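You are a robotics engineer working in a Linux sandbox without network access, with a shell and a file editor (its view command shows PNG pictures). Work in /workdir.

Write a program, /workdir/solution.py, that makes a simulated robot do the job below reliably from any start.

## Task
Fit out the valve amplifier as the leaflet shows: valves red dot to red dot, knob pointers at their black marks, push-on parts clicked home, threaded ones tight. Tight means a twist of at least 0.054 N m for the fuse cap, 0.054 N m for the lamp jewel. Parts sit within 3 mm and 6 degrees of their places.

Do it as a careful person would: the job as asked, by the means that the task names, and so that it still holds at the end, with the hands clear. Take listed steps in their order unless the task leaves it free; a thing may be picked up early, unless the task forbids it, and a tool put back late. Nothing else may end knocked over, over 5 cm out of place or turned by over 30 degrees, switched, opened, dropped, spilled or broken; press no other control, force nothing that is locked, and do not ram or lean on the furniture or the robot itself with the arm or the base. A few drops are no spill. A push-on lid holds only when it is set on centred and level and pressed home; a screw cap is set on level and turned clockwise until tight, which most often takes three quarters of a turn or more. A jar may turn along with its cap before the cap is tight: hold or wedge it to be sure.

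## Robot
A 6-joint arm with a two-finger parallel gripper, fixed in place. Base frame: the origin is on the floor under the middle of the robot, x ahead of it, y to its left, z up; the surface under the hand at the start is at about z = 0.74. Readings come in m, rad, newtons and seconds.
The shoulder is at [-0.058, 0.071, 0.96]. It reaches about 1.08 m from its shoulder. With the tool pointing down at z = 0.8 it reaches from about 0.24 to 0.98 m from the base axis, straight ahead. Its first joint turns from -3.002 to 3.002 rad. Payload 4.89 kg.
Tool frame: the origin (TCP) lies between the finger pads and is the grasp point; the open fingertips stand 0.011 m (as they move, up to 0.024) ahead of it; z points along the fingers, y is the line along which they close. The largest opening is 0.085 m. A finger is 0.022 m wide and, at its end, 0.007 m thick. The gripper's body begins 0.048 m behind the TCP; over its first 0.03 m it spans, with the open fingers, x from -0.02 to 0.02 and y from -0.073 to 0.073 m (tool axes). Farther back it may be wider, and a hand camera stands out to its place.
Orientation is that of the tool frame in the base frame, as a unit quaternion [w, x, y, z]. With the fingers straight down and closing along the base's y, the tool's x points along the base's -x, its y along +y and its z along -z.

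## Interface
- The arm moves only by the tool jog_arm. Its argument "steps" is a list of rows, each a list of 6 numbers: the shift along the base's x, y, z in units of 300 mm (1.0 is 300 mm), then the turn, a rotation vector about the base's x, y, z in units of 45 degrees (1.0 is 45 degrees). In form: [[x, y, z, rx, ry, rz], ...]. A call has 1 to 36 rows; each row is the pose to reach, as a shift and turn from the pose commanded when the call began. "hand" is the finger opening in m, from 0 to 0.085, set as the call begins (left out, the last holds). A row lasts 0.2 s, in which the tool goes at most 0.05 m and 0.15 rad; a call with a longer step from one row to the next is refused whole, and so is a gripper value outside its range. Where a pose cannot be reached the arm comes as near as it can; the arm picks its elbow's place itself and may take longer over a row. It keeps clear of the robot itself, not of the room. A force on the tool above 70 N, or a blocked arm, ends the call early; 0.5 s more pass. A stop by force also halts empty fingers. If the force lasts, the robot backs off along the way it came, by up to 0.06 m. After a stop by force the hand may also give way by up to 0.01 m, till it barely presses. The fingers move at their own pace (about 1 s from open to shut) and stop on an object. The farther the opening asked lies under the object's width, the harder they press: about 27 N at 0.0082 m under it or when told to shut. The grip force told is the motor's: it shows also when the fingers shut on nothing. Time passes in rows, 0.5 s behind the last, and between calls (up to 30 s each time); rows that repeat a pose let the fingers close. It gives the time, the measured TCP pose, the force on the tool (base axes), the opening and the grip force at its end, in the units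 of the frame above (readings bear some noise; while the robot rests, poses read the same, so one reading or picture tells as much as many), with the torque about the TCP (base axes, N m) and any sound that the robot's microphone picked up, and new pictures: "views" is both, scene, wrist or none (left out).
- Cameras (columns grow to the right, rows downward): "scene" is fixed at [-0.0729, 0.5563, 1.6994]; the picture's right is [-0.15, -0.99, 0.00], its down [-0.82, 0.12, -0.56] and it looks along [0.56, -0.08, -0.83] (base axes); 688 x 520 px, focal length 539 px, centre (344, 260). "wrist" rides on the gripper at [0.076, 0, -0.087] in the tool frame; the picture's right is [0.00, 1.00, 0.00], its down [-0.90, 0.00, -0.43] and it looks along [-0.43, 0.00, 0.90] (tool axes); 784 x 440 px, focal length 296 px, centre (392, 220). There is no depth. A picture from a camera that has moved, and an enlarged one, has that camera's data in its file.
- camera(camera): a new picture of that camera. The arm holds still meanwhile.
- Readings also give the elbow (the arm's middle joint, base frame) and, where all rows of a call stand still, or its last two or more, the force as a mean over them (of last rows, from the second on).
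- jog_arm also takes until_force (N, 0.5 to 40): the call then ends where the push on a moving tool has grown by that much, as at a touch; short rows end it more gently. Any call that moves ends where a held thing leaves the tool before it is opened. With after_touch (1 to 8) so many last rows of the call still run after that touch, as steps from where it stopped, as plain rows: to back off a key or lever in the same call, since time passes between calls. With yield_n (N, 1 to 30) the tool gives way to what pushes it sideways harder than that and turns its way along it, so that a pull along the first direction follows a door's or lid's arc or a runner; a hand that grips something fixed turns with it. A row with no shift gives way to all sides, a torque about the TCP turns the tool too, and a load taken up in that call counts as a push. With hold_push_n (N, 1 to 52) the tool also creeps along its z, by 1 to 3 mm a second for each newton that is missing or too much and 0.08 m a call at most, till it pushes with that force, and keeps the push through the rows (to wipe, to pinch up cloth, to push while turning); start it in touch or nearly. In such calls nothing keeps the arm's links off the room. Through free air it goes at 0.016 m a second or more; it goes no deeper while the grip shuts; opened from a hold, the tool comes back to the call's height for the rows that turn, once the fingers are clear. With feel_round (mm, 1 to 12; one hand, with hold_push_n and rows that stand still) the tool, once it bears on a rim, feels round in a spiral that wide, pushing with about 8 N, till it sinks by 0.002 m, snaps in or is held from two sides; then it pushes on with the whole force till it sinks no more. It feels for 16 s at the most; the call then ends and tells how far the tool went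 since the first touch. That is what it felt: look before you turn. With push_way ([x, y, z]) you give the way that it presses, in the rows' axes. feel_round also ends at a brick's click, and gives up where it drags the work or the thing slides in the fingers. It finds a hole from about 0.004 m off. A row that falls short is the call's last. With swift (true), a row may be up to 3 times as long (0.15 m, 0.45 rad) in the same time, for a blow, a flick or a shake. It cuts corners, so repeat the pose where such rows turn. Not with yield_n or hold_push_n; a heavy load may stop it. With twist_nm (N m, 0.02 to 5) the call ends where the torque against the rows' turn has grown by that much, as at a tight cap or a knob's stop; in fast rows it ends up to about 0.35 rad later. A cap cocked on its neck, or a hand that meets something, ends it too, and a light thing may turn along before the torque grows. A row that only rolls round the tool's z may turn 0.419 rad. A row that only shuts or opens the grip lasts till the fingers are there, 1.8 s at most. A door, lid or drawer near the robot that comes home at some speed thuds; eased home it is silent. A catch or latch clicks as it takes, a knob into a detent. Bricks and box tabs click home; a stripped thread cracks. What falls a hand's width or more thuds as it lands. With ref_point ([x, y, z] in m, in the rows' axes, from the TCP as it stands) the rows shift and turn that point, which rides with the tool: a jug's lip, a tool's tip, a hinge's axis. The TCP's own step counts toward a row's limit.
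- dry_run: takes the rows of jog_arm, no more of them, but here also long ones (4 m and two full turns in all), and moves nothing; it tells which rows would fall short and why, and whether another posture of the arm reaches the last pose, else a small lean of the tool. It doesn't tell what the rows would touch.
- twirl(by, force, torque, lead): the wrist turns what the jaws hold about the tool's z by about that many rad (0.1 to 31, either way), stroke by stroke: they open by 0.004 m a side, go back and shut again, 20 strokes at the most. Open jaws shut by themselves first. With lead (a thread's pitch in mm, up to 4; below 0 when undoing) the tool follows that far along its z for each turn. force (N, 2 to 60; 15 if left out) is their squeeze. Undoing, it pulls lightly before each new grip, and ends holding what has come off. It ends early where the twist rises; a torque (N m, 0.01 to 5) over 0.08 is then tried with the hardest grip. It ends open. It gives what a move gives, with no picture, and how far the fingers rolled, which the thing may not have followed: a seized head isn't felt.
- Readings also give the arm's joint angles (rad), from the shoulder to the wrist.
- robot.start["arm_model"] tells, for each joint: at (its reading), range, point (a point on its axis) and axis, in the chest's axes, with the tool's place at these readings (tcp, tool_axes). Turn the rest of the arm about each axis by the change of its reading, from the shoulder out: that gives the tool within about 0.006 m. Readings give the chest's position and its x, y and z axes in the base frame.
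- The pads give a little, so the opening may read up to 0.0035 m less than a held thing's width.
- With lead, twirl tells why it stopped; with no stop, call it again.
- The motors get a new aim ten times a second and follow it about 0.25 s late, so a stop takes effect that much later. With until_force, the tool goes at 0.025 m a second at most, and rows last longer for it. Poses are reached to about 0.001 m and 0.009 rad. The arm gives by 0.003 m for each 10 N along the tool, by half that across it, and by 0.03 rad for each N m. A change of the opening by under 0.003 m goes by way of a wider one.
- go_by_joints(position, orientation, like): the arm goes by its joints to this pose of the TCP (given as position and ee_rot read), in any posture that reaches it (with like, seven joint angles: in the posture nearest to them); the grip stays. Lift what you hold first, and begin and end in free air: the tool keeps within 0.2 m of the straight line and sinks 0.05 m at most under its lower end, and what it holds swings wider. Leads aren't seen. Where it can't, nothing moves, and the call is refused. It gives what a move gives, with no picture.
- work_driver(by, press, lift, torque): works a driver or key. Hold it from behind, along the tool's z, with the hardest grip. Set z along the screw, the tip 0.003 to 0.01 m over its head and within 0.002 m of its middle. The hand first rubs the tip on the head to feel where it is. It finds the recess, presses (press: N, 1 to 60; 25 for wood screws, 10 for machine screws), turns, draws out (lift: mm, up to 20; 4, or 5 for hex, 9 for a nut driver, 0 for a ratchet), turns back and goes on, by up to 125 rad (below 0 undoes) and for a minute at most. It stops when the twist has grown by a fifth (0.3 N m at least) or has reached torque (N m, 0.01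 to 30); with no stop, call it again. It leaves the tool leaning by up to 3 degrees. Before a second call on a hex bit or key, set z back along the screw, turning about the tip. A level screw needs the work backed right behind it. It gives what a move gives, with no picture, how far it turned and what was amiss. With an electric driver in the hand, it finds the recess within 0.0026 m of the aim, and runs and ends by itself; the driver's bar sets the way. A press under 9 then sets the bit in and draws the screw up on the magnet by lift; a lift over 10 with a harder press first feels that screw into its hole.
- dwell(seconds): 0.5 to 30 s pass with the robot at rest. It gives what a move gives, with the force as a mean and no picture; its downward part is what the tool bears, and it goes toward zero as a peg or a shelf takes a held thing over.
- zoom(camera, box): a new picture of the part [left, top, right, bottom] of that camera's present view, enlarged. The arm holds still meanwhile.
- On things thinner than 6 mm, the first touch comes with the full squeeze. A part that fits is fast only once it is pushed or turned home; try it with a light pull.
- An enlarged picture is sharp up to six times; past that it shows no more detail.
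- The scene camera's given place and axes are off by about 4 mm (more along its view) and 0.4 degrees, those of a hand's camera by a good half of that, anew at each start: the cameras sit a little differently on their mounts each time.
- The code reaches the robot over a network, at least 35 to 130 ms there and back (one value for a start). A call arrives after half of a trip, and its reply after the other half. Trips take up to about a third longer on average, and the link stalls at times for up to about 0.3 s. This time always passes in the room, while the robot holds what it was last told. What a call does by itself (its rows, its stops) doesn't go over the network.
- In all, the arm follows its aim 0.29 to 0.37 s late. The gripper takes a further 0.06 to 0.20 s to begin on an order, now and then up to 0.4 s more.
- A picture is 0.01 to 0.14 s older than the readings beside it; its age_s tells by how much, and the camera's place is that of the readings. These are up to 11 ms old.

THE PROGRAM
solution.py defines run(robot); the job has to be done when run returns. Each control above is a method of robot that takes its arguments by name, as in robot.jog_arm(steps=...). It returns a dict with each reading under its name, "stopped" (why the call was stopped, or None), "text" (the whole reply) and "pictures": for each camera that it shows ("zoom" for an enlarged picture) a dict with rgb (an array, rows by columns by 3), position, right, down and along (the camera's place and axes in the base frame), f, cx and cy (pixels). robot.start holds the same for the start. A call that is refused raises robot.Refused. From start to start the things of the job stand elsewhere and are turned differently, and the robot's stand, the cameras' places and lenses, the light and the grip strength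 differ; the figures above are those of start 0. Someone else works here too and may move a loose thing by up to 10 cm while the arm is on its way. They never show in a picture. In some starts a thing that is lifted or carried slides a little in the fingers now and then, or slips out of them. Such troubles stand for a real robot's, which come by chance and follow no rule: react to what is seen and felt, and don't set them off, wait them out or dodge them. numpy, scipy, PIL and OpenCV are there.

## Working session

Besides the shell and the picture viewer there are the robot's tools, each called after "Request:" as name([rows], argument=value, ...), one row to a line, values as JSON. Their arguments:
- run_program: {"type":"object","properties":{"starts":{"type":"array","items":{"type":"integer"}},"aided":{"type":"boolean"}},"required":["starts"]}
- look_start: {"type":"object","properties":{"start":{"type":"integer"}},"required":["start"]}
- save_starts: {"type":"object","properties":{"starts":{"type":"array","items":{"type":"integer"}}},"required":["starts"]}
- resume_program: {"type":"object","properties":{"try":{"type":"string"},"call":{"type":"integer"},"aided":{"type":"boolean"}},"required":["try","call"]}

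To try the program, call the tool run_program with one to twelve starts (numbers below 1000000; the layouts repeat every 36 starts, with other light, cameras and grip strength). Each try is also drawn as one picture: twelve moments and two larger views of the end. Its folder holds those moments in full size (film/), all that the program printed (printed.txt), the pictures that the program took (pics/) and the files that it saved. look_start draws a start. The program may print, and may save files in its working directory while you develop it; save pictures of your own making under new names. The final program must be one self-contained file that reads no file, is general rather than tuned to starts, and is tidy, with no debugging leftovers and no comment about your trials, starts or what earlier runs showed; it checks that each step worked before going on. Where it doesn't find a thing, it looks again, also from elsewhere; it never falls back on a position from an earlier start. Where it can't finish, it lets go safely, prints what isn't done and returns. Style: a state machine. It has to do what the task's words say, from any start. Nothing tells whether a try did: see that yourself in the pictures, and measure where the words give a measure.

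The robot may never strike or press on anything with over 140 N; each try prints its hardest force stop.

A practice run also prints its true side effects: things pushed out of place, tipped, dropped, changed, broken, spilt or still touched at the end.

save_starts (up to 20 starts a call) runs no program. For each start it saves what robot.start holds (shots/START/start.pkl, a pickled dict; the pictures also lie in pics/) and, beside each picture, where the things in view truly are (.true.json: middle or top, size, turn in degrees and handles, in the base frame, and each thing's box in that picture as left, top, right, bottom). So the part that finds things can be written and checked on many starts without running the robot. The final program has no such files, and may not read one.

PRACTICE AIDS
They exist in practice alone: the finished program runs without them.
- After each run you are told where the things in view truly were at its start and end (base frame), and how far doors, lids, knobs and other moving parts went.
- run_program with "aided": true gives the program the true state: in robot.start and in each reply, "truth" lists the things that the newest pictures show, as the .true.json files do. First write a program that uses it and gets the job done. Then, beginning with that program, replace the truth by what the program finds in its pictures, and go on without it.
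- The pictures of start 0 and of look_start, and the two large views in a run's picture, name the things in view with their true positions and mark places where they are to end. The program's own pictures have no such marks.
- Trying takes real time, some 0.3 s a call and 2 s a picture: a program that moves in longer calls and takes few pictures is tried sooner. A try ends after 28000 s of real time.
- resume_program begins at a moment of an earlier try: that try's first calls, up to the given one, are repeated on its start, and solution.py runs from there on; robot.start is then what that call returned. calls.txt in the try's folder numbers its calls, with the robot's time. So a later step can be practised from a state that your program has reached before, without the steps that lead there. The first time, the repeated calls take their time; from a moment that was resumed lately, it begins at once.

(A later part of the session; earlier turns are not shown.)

```bash
cd /workdir; ls dev dev/src; wc -l dev/src/*
```

```text
dev:
ana.py
base0.py
build.sh
calib0.pkl
calib0.py
circ0.py
exp1.py
exp2.py
exp3.py
expA.py
expB.py
hand0.py
known.py
layout.py
lib.py
load.py
log.txt
mont.py
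overview.py
plan_test.py
rec.py
rect0.py
src
sub.py
t_cap.py
t_col.py
t_easel.py
t_find.py
t_held.py
t_lab.py
t_mean.py
t_meas.py
t_prof.py
t_sheet.py
t_sheet2.py
t_stage.py
t_surv.py
t_sys.py
table0.py
table1.py
table2.py
tables.pkl

dev/src:
00_head.py
10_geometry.py
20_world.py
30_plan.py
40_arm.py
50_view.py
55_find.py
60_measure.py
70_eyes.py
80_job.py
   65 dev/src/00_head.py
  131 dev/src/10_geometry.py
  112 dev/src/20_world.py
  219 dev/src/30_plan.py
   83 dev/src/40_arm.py
  189 dev/src/50_view.py
  223 dev/src/55_find.py
  131 dev/src/60_measure.py
   96 dev/src/70_eyes.py
  251 dev/src/80_job.py
 1500 total
```

```bash
cd /workdir; cat dev/src/00_head.py dev/src/10_geometry.py dev/src/20_world.py
```

```text
"""Fits out the valve amplifier in the order of its leaflet.

The hand camera finds the table and the chassis and is calibrated on the chassis' six red dots.  Each part is then
measured from close by, gripped in a way that suits both where it stands and where it goes, checked in the hand,
felt into its place, and checked again.  Lengths are in metres and angles in radians, in the robot's base frame.
"""
from dataclasses import dataclass, field
from functools import partial

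import cv2
import numpy as np
from scipy import ndimage
from scipy.optimize import least_squares
from scipy.spatial.transform import Rotation

MM = 0.001
UP = np.array([0.0, 0.0, 1.0])
TABLE_Z = 0.740
DECK_Z = TABLE_Z + 57.3 * MM
HOLDER_Z = TABLE_Z + 26 * MM


@dataclass(frozen=True)
class Kind:
    """The shape of one sort of part.  Heights count from the part's foot."""
    name: str
    radius: float
    height: float
    width: float  # between the pads when gripped
    grip: tuple  # lowest and highest point of the wall that the pads hold
    rim: float  # height of the foot over the deck where it first meets its socket
    seat: float  # height of the foot over the deck when it is home
    push: float  # force that seats it
    keyed: bool = False
    threaded: bool = False


def kind_in_mm(name, radius, height, width, grip, rim, seat, push, **flags):
    return Kind(name, radius * MM, height * MM, width * MM, (grip[0] * MM, grip[1] * MM), rim * MM, seat * MM,
                push, **flags)


SMALL = kind_in_mm("small valve", 10.5, 52, 21, (25, 42), 23.6, 2.7, 14, keyed=True)
SHIELD = kind_in_mm("valve shield", 14.5, 58, 29, (28, 56), 54, 4.7, 10)
OUTPUT = kind_in_mm("output valve", 16, 84, 28.4, (44, 70), 14.7, 1.7, 12, keyed=True)
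RECTIFIER = kind_in_mm("rectifier valve", 16, 102, 31, (58, 86), 14.7, 1.7, 12, keyed=True)
FUSE = kind_in_mm("glass fuse", 3, 32, 6.3, (24, 32), 21.5, 0.7, 3)
CAP = kind_in_mm("fuse cap", 9, 22, 17.5, (7, 22), 32.7, 17.7, 4, threaded=True)
JEWEL = kind_in_mm("lamp jewel", 10, 17, 19.9, (3, 11), 14, 8, 4, threaded=True)
KNOB = kind_in_mm("pointer knob", 17.5, 15, 12.2, (5, 15), 13.5, 3.7, 8, keyed=True)

# The chassis in its own frame: x along the row of valves, y toward the transformers.
CHASSIS_HALF = np.array([200, 95]) * MM
DOTS = np.array([[x, -30] for x in (-160, -105, -50, 20, 85, 150)]) * MM
VALVE_ROW, CONTROL_ROW = -7.2, -67.1
STEPS = [(kind, np.array([x, y]) * MM) for kind, y, xs in (
    (SMALL, VALVE_ROW, (-160, -105, -50)), (SHIELD, VALVE_ROW, (-160, -105, -50)), (OUTPUT, VALVE_ROW, (20, 85)),
    (RECTIFIER, VALVE_ROW, (150,)), (FUSE, CONTROL_ROW, (75,)), (CAP, CONTROL_ROW, (75,)),
    (JEWEL, CONTROL_ROW, (150,)), (KNOB, CONTROL_ROW, (-132, -77, -22))) for x in xs]
POSTS = np.array(  # x, y, radius, height of what stands on the bare deck
    [(x, VALVE_ROW, 12.4, 23.6) for x in (-160, -105, -50)] + [(x, VALVE_ROW, 16, 14.7) for x in (20, 85, 150)]
    + [(x, CONTROL_ROW, 3, 13) for x in (-132, -77, -22)]
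    + [(75, CONTROL_ROW, 9, 14), (75, CONTROL_ROW, 5.5, 21.5), (150, CONTROL_ROW, 10, 4.5),
       (150, CONTROL_ROW, 7, 14)]) * MM
TRANSFORMERS = np.array([(-115, 66, 25, 27, 73), (25, 66, 40, 27, 73), (141, 66, 49, 27, 73)]) * MM  # x, y, half sizes, height


# ---------------------------------------------------------------------------------------------------------------------
# Geometry.  A hand pose is [x, y, z, yaw, tilt]: the fingers lean by tilt toward the heading yaw and close across it.

CAMERA_PLACE = np.array([0.076, 0, -0.087])
CAMERA_AXES = np.array([[0, 1, 0], [-0.903, 0, -0.430], [-0.430, 0, 0.903]]).T  # right, down, along


def wrap(angle):
    return (angle + np.pi) % (2 * np.pi) - np.pi


def unit(v):
    return v / np.linalg.norm(v, axis=-1, keepdims=True)


def heading(yaw):
    return np.stack([np.cos(yaw), np.sin(yaw), np.zeros_like(yaw)], -1)


def bearing(v):
    return np.arctan2(v[..., 1], v[..., 0])


def spin(yaw):
    """Rotation about the vertical."""
    return np.array([[np.cos(yaw), -np.sin(yaw), 0], [np.sin(yaw), np.cos(yaw), 0], [0, 0, 1]])


def tool_axes(poses):
    """Rotation matrices of hand poses."""
    ahead, tilt = heading(poses[..., 3]), poses[..., 4:5]
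    z = np.sin(tilt) * ahead - np.cos(tilt) * UP
    y = np.cross(UP, ahead)
    return np.stack([np.cross(y, z), y, z], -1)


def raised(poses, height):
    return poses + np.array([0, 0, height, 0, 0])


def shifted(pose, shift):
    return pose + np.r_[shift, 0, 0]


def turned(pose, centre, angles):
    """The pose turned by each angle about the vertical through centre."""
    return np.array([np.r_[centre + spin(a) @ (pose[:3] - centre), pose[3] + a, pose[4]] for a in angles])


def between(a, b, step, turn):
    """Evenly spaced poses from a (left out) to b."""
    n = max(1.0, np.linalg.norm(b[:3] - a[:3]) / step, np.linalg.norm(b[3:] - a[3:]) / turn)
    return np.linspace(a, b, int(np.ceil(n - 1e-6)) + 1)[1:]


@dataclass
class Frame:
    """A level frame."""
    origin: np.ndarray
    yaw: float

    def world(self, xy, z):
        xy = np.asarray(xy, float)
        flat = self.origin[:2] + xy @ spin(self.yaw)[:2, :2].T
        return np.concatenate([flat, np.broadcast_to(z, xy.shape[:-1])[..., None]], -1)

    def local(self, points):
        return (points[..., :2] - self.origin[:2]) @ spin(self.yaw)[:2, :2]


def fingertip(opening):
    """How far the fingertips stand ahead of the TCP."""
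    link = 57.15 * MM
    return 24 * MM - link * (1 - np.sqrt(1 - (opening / 2 / link - 0.09) ** 2))


def hand_spheres(opening):
    """Spheres (x, y, z, radius in the tool frame) that cover the gripper and its camera."""
    h, t = opening / 2 / MM, fingertip(opening) / MM
    knuckle, crank = np.array([h + 25, t - 45.5]), np.array([58, -63 - h / 2])
    side = [(x, h + y, t, 0) for x in (-11, -5.5, 0, 5.5, 11) for y in (0, 7.5)]
    side += [(x, h + 3.75, t - z, 3.9) for x in (-7.3, 0, 7.3) for z in (4, 12, 22, 33)]
    side += [(x, h + 10, t - z, 4.2) for x in (-3.5, 3.5) for z in (11, 20, 29, 38)]
    side += [(x, h + 15, t - 43, 7) for x in (-7, 7)]
    side += [(x, *(knuckle + k * (crank - knuckle)), 7.5) for x in (-7, 7) for k in (0, 0.25, 0.5, 0.75, 1)]
    side += [(x, h + 7, t - 45, 6.5) for x in (-13, 13)]
    side += [(0, 42, -84, 20), (0, 22, -80, 24), (-41, 12, -96, 15), (-41, 12, -110, 15)]
    middle = [(0, 0, -70, 22), (80, 0, -99.5, 23), (55, 0, -112, 16)] + [(0, 0, z, 41) for z in range(-125, -250, -30)]
    return np.array(side + [(x, -y, z, r) for x, y, z, r in side] + middle) * MM


class Kinematics:
    """Closed-form model of the arm in its elbow-up posture."""
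    UPPER, FORE, SIDE, WRIST, HAND = 0.425, 0.392, 0.134, 0.1, 0.242
    REACH, ROLL = 0.813, 2.9

    def __init__(self, start):
        self.shoulder = np.array(start["chest position"]) + start["arm_model"]["point"][0]

    def solve(self, poses):
        """Whether the poses are in reach, the wrist's roll there, and spheres that cover wrist and forearm."""
        axes = tool_axes(poses)
        x, z = axes[..., 0], axes[..., 2]
        centre = poses[:, :3] - self.HAND * z
        out = centre - self.shoulder
        radius = np.linalg.norm(out[:, :2], axis=1)
        ahead = heading(bearing(out) - np.arcsin(np.minimum(1, self.SIDE / radius)))
        left = np.cross(UP, ahead)
        back = unit(np.cross(left, z))
        roll = np.arctan2(np.sum(np.cross(back, x) * z, 1), np.sum(back * x, 1))
        knee = centre + self.WRIST * back
        end = knee - self.SIDE * left
        along, height = np.sum((end - self.shoulder) * ahead, 1), end[:, 2] - self.shoulder[2]
        span = np.hypot(along, height)
        bend = np.clip((self.UPPER ** 2 + span ** 2 - self.FORE ** 2) / (2 * self.UPPER * span), -1, 1)
        rise = np.arctan2(height, along) + np.arccos(bend)
        elbow = self.shoulder + self.UPPER * (np.cos(rise)[:, None] * ahead + np.sin(rise)[:, None] * UP)
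        ok = (span < self.REACH) & (span > 0.17) & (along > 0.05) & (abs(roll) < self.ROLL)
        points = [centre - 0.05 * back, centre, knee + 0.05 * back, knee - 0.07 * left, end, end - 0.05 * left]
        points += [end + k * (elbow - end) for k in (0.2, 0.4, 0.6)]
        return ok, roll, np.stack(points, 1)

    def unwound(self, poses):
        """The same poses with their yaw on the side of the wrist's stop where the arm really is."""
        poses = np.array(poses, float, ndmin=2)
        _, roll, _ = self.solve(poses)
        guess = bearing(poses[:, :3] - self.shoulder) - roll
        poses[:, 3] = guess + wrap(poses[:, 3] - guess)
        return poses


# ---------------------------------------------------------------------------------------------------------------------
# What stands in the room, and how near the arm comes to it.

@dataclass(eq=False)
class Part:
    kind: Kind
    foot: np.ndarray
    axis: np.ndarray = field(default_factory=UP.copy)  # from the foot to the top
    yaw: float = 0.0  # of an upright keyed part; equals the chassis' yaw when it is fitted
    fitted: bool = False

    @property
    def upright(self):
        return self.axis[2] > 0.9

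    @property
    def middle(self):
        return self.foot + self.axis * self.kind.height / 2


def corner_gap(a, b):
    """Signed distance to a shape, from the signed distances to two of its bounds at right angles."""
    return np.hypot(np.maximum(a, 0), np.maximum(b, 0)) + np.minimum(np.maximum(a, b), 0)


def box_gap(frame, half, top, points):
    x, y = (abs(frame.local(points)) - half).T
    return corner_gap(corner_gap(x, y), points[:, 2] - top)


def rod_gap(foot, axis, radius, length, points):
    offset = points - foot
    along = offset @ axis
    side = np.sqrt(np.maximum(np.einsum("ij,ij->i", offset, offset) - along ** 2, 0))
    return corner_gap(side - radius, np.maximum(-along, along - length))


class World:
    """The table's frame has x pointing away from the robot.  Walls are assumed along its three far edges."""
    HOLDER_HALF = np.array([95, 28]) * MM
    EASEL_HALF, EASEL_HEIGHT, EASEL_SLOPE = np.array([0.097, 0.21]), 0.265, np.radians(63)

    def __init__(self, kinematics):
        self.kinematics = kinematics
        self.table = self.table_half = self.chassis = self.easel = None
        self.holders, self.parts = [], []

    def easel_gap(self, points):
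        ahead = self.easel.local(points)[:, 0] + self.EASEL_HALF[0]
        slope = (points[:, 2] - TABLE_Z) * np.cos(self.EASEL_SLOPE) - ahead * np.sin(self.EASEL_SLOPE)
        return np.maximum(slope, box_gap(self.easel, self.EASEL_HALF, TABLE_Z + self.EASEL_HEIGHT, points)) - 8 * MM

    def solids(self, skip):
        """Each thing on the table, grown by the doubt about its place: (middle, extent, top, distance function)."""
        def box(frame, half, top):
            return frame.origin, np.hypot(*half), top, partial(box_gap, frame, half, top)

        def rod(foot, axis, radius, length):
            return (foot + axis * length / 2, radius + length / 2 * np.hypot(*axis[:2]),
                    foot[2] + max(0, length * axis[2]) + radius, partial(rod_gap, foot, axis, radius, length))

        if self.easel:
            yield self.easel.origin, 0.25, TABLE_Z + self.EASEL_HEIGHT, self.easel_gap
        if self.chassis:
            yield box(self.chassis, CHASSIS_HALF + 1 * MM, DECK_Z)
            for x, y, half_x, half_y, height in TRANSFORMERS:
                yield box(Frame(self.chassis.world((x, y), 0), self.chassis.yaw), (half_x, half_y), DECK_Z + height)
            for x, y, radius, height in POSTS:
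                yield rod(self.chassis.world((x, y), DECK_Z), UP, radius, height)
        for holder in self.holders:
            yield box(holder, self.HOLDER_HALF + 2 * MM, HOLDER_Z)
        for part in self.parts:
            if part not in skip:
                doubt = 0 if part.fitted else 2 * MM
                yield rod(part.foot, part.axis, part.kind.radius + doubt, part.kind.height + doubt)

    def gap(self, points, radii, skip=(), far=30 * MM):
        """Distance from spheres to the nearest thing on the table or wall, up to far."""
        gap = np.full(len(points), far)
        if self.table:
            u, v = self.table.local(points).T
            gap = np.minimum(gap, np.minimum(self.table_half[0] - u, self.table_half[1] - abs(v)) - radii)
        x, y, z = points.T.copy()
        bottom, span = z - radii - far, radii + far
        for middle, extent, top, distance in self.solids(skip):
            near = np.flatnonzero((abs(x - middle[0]) < span + extent) & (bottom < top))
            near = near[abs(y[near] - middle[1]) < span[near] + extent]
            if len(near):
                gap[near] = np.minimum(gap[near], distance(points[near]) - radii[near])
        return gap

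    def clearance(self, poses, opening, skip=(), load=None):
        """Least distance of arm, hand and load (spheres in the tool frame) at each pose; -1 when out of reach."""
        ok, _, arm = self.kinematics.solve(poses)
        spheres = hand_spheres(opening) if load is None else np.vstack([hand_spheres(opening), load])
        hand = poses[ok, None, :3] + spheres[:, :3] @ tool_axes(poses[ok]).transpose(0, 2, 1)
        points = np.concatenate([hand, arm[ok]], 1).reshape(-1, 3)
        radii = np.r_[spheres[:, 3], np.full(arm.shape[1], 0.05)]
        every = np.tile(radii, ok.sum())
        gap = np.minimum(self.gap(points, every, skip), points[:, 2] - every - TABLE_Z)
        result = np.full(len(poses), -1.0)
        result[ok] = gap.reshape(-1, len(radii)).min(1)
        return result

    def path_clearance(self, waypoints, opening, skip=(), load=None):
        poses = np.vstack([waypoints[0]] + [between(a, b, 12 * MM, 0.1) for a, b in zip(waypoints, waypoints[1:])])
        ok, roll, _ = self.kinematics.solve(poses)
        if not ok[1:].all() or abs(np.diff(roll)).max() > 1:
            return -1.0
        return self.clearance(poses[1:], opening, skip, load).min()
```

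```bash
cd /workdir; cat dev/src/30_plan.py dev/src/40_arm.py
```

```text
# ---------------------------------------------------------------------------------------------------------------------
# Planning: grips, viewpoints and routes.

PAD_HALF = 11 * MM
SLACK = 10 * MM  # how much wider than a part the fingers open
STROKE_SLACK = 6 * MM  # the same between the strokes that turn a thread
TILTS = np.radians([0, 8, -8, 16, -16, 24, -24, 32, -32, 40, -40, 48, -48])
YAWS = np.radians(np.arange(0, 360, 10))


@dataclass
class Grip:
    """A hand pose relative to an upright part: the TCP lies reach ahead of the part's axis and height over its foot."""
    yaw: float
    tilt: float
    reach: float
    height: float
    width: float
    offset: float = 0.0  # of the gripped middle, toward a knob's pointer
    cost: float = 0.0

    def pose(self, foot, part_yaw):
        yaw = part_yaw + self.yaw
        tcp = foot + self.reach * heading(yaw) + self.offset * heading(part_yaw + np.pi / 2) + self.height * UP
        return np.r_[tcp, yaw, self.tilt]


def make_grip(kind, yaw, tilt, width=None, offset=0.0, cost=0.0):
    """The grip whose lowest pad corner is at the lower end of the wall, with the part's axis well inside the pads."""
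    width = width or kind.width
    lean, side = abs(tilt), np.copysign(1, tilt)
    level = min(0.6 * (kind.grip[1] - kind.grip[0]), 12 * MM)
    far = 2 * PAD_HALF / np.cos(lean) - level * np.tan(lean)
    corner = (min(far, level / max(np.tan(lean), 1e-6)) - level * np.tan(lean)) / 2
    tip = fingertip(width)
    return Grip(yaw, tilt, side * (PAD_HALF * np.cos(lean) - tip * np.sin(lean) - corner),
                kind.grip[0] + PAD_HALF * np.sin(lean) + tip * np.cos(lean), width, offset, cost + 3 * lean)


def grips_for(kind):
    if kind is not KNOB:
        return [make_grip(kind, yaw, tilt) for tilt in TILTS for yaw in YAWS]
    across = [make_grip(kind, yaw, tilt) for tilt in TILTS for yaw in (0.5 * np.pi, 1.5 * np.pi)]
    return across + [make_grip(kind, yaw, tilt, 30 * MM, 2.4 * MM, 3) for tilt in TILTS for yaw in (0, np.pi)]


def lying_grips(part):
    """(grip, pose) for a part on its side: the hand leans toward its top, and a quarter turn stands it up."""
    kind, tip = part.kind, fingertip(part.kind.width)
    radius = part.middle[2] - TABLE_Z
    for tilt in np.radians([45, 55, 35, 62, 28]):
        for along in (0.5, 0.3, 0.7):
            edge = kind.grip[0] + along * (kind.grip[1] - kind.grip[0]) - 0.1 * (kind.grip[1] - kind.grip[0])
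            lift = max(1.2 * MM, radius - 13 * MM) + PAD_HALF * np.sin(tilt) + tip * np.cos(tilt) - radius
            height = edge + tip * np.sin(tilt)
            for side in (-1, 1):
                yaw = bearing(side * -part.axis)
                pose = np.r_[part.foot + height * part.axis + lift * UP, yaw, side * tilt]
                cost = 3 * abs(tilt - np.pi / 4) + abs(along - 0.5)
                yield Grip(0, side * (tilt - np.pi / 2), side * lift, height, kind.width, 0, cost), pose


def tightness(clearance):
    """Cost of a small clearance."""
    return np.where(clearance > 0.7 * MM, 4 * MM / (np.maximum(clearance, 0) + 1 * MM), np.inf)


class Planner:
    def __init__(self, world):
        self.world, self.kinematics = world, world.kinematics

    def column_costs(self, poses, grips, rise, skip):
        """Cost of going straight down to each pose from rise above it, with the fingers shut or a little open."""
        widths = np.array([grip.width for grip in grips])
        clearance = np.ones(len(grips))
        for width in set(widths):
            for height, slack in [(0, 0), (0, SLACK), (rise, SLACK)] + [(h, SLACK) for h in np.arange(0.015, rise, 0.02)]:
                ok = (clearance > 0) & (widths == width)
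                clearance[ok] = np.minimum(
                    clearance[ok], self.world.clearance(raised(poses[ok], height), width + slack, skip))
        return tightness(clearance)

    def pick_rise(self, part):
        """How far a part must be lifted before it may move sideways."""
        kind = part.kind
        return max(kind.height - kind.grip[0], HOLDER_Z - part.foot[2]) + 25 * MM

    def place_rise(self, kind):
        return max(kind.rim - kind.seat + 25 * MM, kind.height - kind.grip[0] + 20 * MM)

    def pick_costs(self, part, grips, yaw):
        poses = np.array([grip.pose(part.foot, yaw) for grip in grips])
        return self.column_costs(poses, grips, self.pick_rise(part), (part,)) + [grip.cost for grip in grips]

    def place_costs(self, kind, grips, foot, yaw, skip):
        poses = np.array([grip.pose(foot, yaw) for grip in grips])
        return self.column_costs(poses, grips, self.place_rise(kind), skip)

    def direct(self, part, seat, yaw, under):
        """The best grip for taking a part straight to its seat, and the part's yaw there; None if there is none."""
        kind, grips = part.kind, grips_for(part.kind)
        pick = self.pick_costs(part, grips, part.yaw)
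        place = self.place_costs(kind, grips, seat, yaw, (part, *under))
        if kind.keyed:
            best = np.argmin(pick + place)
            return (grips[best], yaw) if np.isfinite((pick + place)[best]) else None
        pick, place = pick.reshape(len(TILTS), -1), place.reshape(len(TILTS), -1)
        if kind.threaded:
            place = place + 6 / (0.2 + self.turning_room(grips, seat, yaw, (part, *under)))
        row = np.argmin(pick.min(1) + place.min(1))
        if not np.isfinite(pick[row].min() + place[row].min()):
            return None
        here, there = np.argmin(pick[row]), np.argmin(place[row])
        return grips[row * len(YAWS) + here], yaw + YAWS[there] - YAWS[here]

    def turning_room(self, grips, seat, yaw, skip):
        """For each tilt and yaw, the angle (up to a quarter turn each way) through which the hand can turn at the seat."""
        poses = np.array([grip.pose(seat, yaw) for grip in grips])
        free = (self.world.clearance(poses, grips[0].width + STROKE_SLACK, skip) > 1.5 * MM).reshape(len(TILTS), -1)
        steps = sum(np.cumprod([np.roll(free, sign * k, 1) for k in range(10)], 0).sum(0) for sign in (-1, 1))
        return np.maximum(steps - 2, 0) * YAWS[1]

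    def free_spots(self, part):
        """Roomy places on the table within easy reach, the best first."""
        world = self.world
        u, v = np.meshgrid(*(np.arange(0.08 - half, half - 0.08, 0.02) for half in world.table_half))
        spots = world.table.world(np.stack([u.ravel(), v.ravel()], -1), TABLE_Z)
        radius = np.linalg.norm((spots - self.kinematics.shoulder)[:, :2], axis=1)
        room = world.gap(spots + 5 * MM * UP, np.zeros(len(spots)), (part,), far=0.09)
        score = room - 0.5 * np.maximum(0, abs(radius - 0.58) - 0.14)
        score -= 0.02 * np.linalg.norm(spots - part.middle, axis=1)
        chosen = []
        for spot in spots[[i for i in np.argsort(-score) if room[i] > part.kind.radius + 15 * MM]]:
            if len(chosen) < 6 and all(np.linalg.norm(spot - other) > 0.05 for other in chosen):
                chosen.append(spot)
        return chosen

    def route(self, start, goal, opening, skip=(), load=None):
        """Waypoints from start to goal that keep clear of everything, as low and short as may be; else None."""
        start, goal = self.kinematics.unwound([start, goal])
        ends = self.world.clearance(np.array([start, goal]), opening, skip, load)
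        wanted = min(20 * MM, 0.8 * ends[ends > -1].min(initial=1))
        best, best_clearance = None, min(0, wanted) - 1 * MM
        for waypoints in self.routes(start, goal):
            clearance = self.world.path_clearance([start, *waypoints, goal], opening, skip, load)
            if clearance >= wanted:
                return [*waypoints, goal]
            if clearance > best_clearance:
                best, best_clearance = [*waypoints, goal], clearance
        return best

    def routes(self, start, goal):
        def at(pose, z, xy=None):
            return np.r_[pose[:2] if xy is None else xy, z, pose[3:]]

        yield []
        heights = max(start[2], goal[2]) + np.array([0, 0.03, 0.06, 0.1, 0.15, 0.22])
        for z in heights:
            yield [at(start, z), at(goal, z)]
        shoulder = self.kinematics.shoulder
        hubs = [shoulder + radius * heading(bearing(point - shoulder))
                for radius in (0.55, 0.42, 0.7) for point in (goal[:3], (start[:3] + goal[:3]) / 2, start[:3])]
        if self.world.table:
            hubs.append(shoulder + 0.5 * heading(bearing(self.world.table.origin - shoulder)))
        for z in np.r_[heights[2:], 1.1, 1.2]:
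            for hub in hubs:
                turn = [at(start, z, hub[:2]), at(goal, z, hub[:2])]
                for rise in (1, 0.4, 0):
                    yield [at(start, start[2] + rise * max(0, z - start[2])), *turn,
                           at(goal, goal[2] + rise * max(0, z - goal[2]))]

    def viewpoint(self, target, distance, direction, yaw, opening, yaw_weight=0.1):
        """A clear pose whose camera sees target from about this distance and direction, with about this yaw."""
        home = unit((self.kinematics.shoulder - target) * [1, 1, 0])
        ways = unit(direction + np.outer([0, 0.2, 0.45, 0.8], home))
        grid = np.meshgrid(YAWS, np.radians([-36, -24, -12, 0, 12, 24, 36]), [1, 1.25, 1.6, 2.1], range(len(ways)))
        yaws, tilts, scales, way = (values.ravel() for values in grid)
        poses = np.c_[target + ways[way] * (distance * scales)[:, None], yaws, tilts]
        axes = tool_axes(poses)
        poses[:, :3] -= axes @ CAMERA_PLACE
        ray = np.einsum("nij,ni->nj", axes @ CAMERA_AXES, -ways[way])
        across, down = np.arctan2(ray[:, 0], ray[:, 2]), np.arctan2(ray[:, 1], ray[:, 2])
        cost = (abs(down + 0.27) + 0.5 * abs(across) + 0.5 * abs(tilts) + 1.2 * (scales - 1) + 0.8 * way
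                + yaw_weight * abs(wrap(yaws - yaw)))
        order = [i for i in np.argsort(cost) if abs(across[i]) < 0.6 and -0.5 < down[i] < -0.02]
        for batch in np.array_split(order, len(order) // 60 + 1):
            clear = self.world.clearance(poses[batch], opening) > 18 * MM
            if clear.any():
                return poses[batch][np.argmax(clear)]
        return None

    def staging(self, part):
        """A grip, a free place on the table and a yaw there, for a part that cannot go straight to its seat."""
        kind = part.kind
        if part.upright:
            grips = grips_for(kind)
            picks = np.array([grip.pose(part.foot, part.yaw) for grip in grips])
            costs = self.pick_costs(part, grips, part.yaw)
        else:
            grips, picks = zip(*lying_grips(part))
            costs = self.column_costs(np.array(picks), grips, 50 * MM, (part,)) + [grip.cost for grip in grips]
        for index in np.argsort(costs)[:min(8, np.isfinite(costs).sum())]:
            for spot in self.free_spots(part):
                yaws = part.yaw + YAWS
                poses = np.array([grips[index].pose(spot, yaw) for yaw in yaws])
                cost = self.column_costs(poses, [grips[index]] * len(yaws), self.pick_rise(part), (part,))
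                cost += 0.2 * abs(self.kinematics.solve(poses)[1])
                if np.isfinite(cost.min()):
                    yield grips[index], picks[index], spot, yaws[np.argmin(cost)]

    def turning_window(self, pose, centre, opening, skip):
        """How far the hand can turn about the vertical through centre: (clockwise, counterclockwise)."""
        limits = []
        for sign in (-1, 1):
            clear = self.world.clearance(turned(pose, centre, sign * 0.03 * np.arange(1, 80)), opening, skip) > 1.5 * MM
            limits.append(0.03 * np.sum(np.cumprod(clear)))
        return limits


# ---------------------------------------------------------------------------------------------------------------------
# Moving the arm.

class Trouble(Exception):
    """A step did not go as planned."""


class Arm:
    """Rows count from the pose last commanded, so that pose is tracked here as the aim."""
    GIVE = np.array([0.15, 0.15, 0.33]) * MM  # per newton

    def __init__(self, robot, kinematics):
        self.robot, self.kinematics = robot, kinematics
        self.read(robot.start)
        self.opening = self.width
        self.aim, self.aim_axes = self.pose, self.axes

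    def read(self, reply):
        w, x, y, z = reply["ee_rot"]
        self.position, self.axes = np.array(reply["position"]), Rotation.from_quat([x, y, z, w]).as_matrix()
        yaw = bearing(self.axes[:, 1]) - np.pi / 2
        tilt = np.arctan2(self.axes[:, 2] @ heading(yaw), -self.axes[2, 2])
        self.pose = self.kinematics.unwound(np.r_[self.position, yaw, tilt])[0]
        self.force = np.array(reply.get("mean force") or reply["force"])
        self.torque, self.width = np.array(reply["ft_torque"]), reply["grip_width"]
        self.stopped, self.text = reply.get("stopped"), reply["text"]

    def jog(self, poses, hold=0, hand=None, **options):
        """One call through these poses, standing still for hold more rows.  Tells whether it ran to its end."""
        poses = np.vstack([poses, np.repeat([poses[-1]], hold, 0)])
        turns = Rotation.from_matrix(tool_axes(poses) @ self.aim_axes.T).as_rotvec()
        rows = np.c_[(poses[:, :3] - self.aim[:3]) / 0.3, turns / (np.pi / 4)].round(6)
        if hand is not None:
            self.opening = options["hand"] = float(np.clip(hand, 0, 0.085))
        self.read(self.robot.jog_arm(steps=rows.tolist(), views="none", **options))
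        if "on the row's line" in self.text:
            path = np.linspace(self.aim, poses[-1], 200)
            self.aim = path[np.argmin(np.linalg.norm(path[:, :3] - self.position, axis=1))]
            self.aim_axes = tool_axes(self.aim)
            return False
        self.aim, self.aim_axes = poses[-1], tool_axes(poses[-1])
        if self.stopped or np.linalg.norm(self.position - self.aim[:3]) > 6 * MM:
            self.aim, self.aim_axes = self.pose, self.axes
            return False
        return True

    def near_aim(self, pose):
        """The same pose, with its yaw counted on from the aim's."""
        return np.r_[pose[:3], self.aim[3] + wrap(pose[3] - self.aim[3]), pose[4]]

    def line(self, goal, step=0.02, turn=0.1, **options):
        """A short straight move."""
        goal = self.near_aim(goal)
        step = max(step, np.linalg.norm(goal[:3] - self.aim[:3]) / 30)
        return self.jog(between(self.aim, goal, step, turn), **options)

    def follow(self, waypoints, hand=None):
        """A move through free air that pauses at each corner."""
        self.aim = self.kinematics.unwound(self.aim)[0]
        rows, last = [], self.aim
        for waypoint in waypoints:
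            if np.linalg.norm(waypoint - last) > 1e-4 or not rows:
                rows += [*between(last, waypoint, 0.04, 0.13), waypoint]
            last = waypoint
        while rows:
            count = sum(np.cumprod([np.linalg.norm(row[3:] - self.aim[3:]) < 2.7 for row in rows[:36]]))
            if not self.jog(np.array(rows[:count]), hand=hand):
                return False
            rows, hand = rows[count:], None
        return True

    def set_hand(self, opening):
        return self.jog(self.aim[None], hand=opening)

    def feel(self):
        """The mean force while standing still."""
        self.jog(self.aim[None], hold=3)
        return self.force

    def heard(self, sound):
        return any(line.startswith("heard") and sound in line for line in self.text.splitlines())
```

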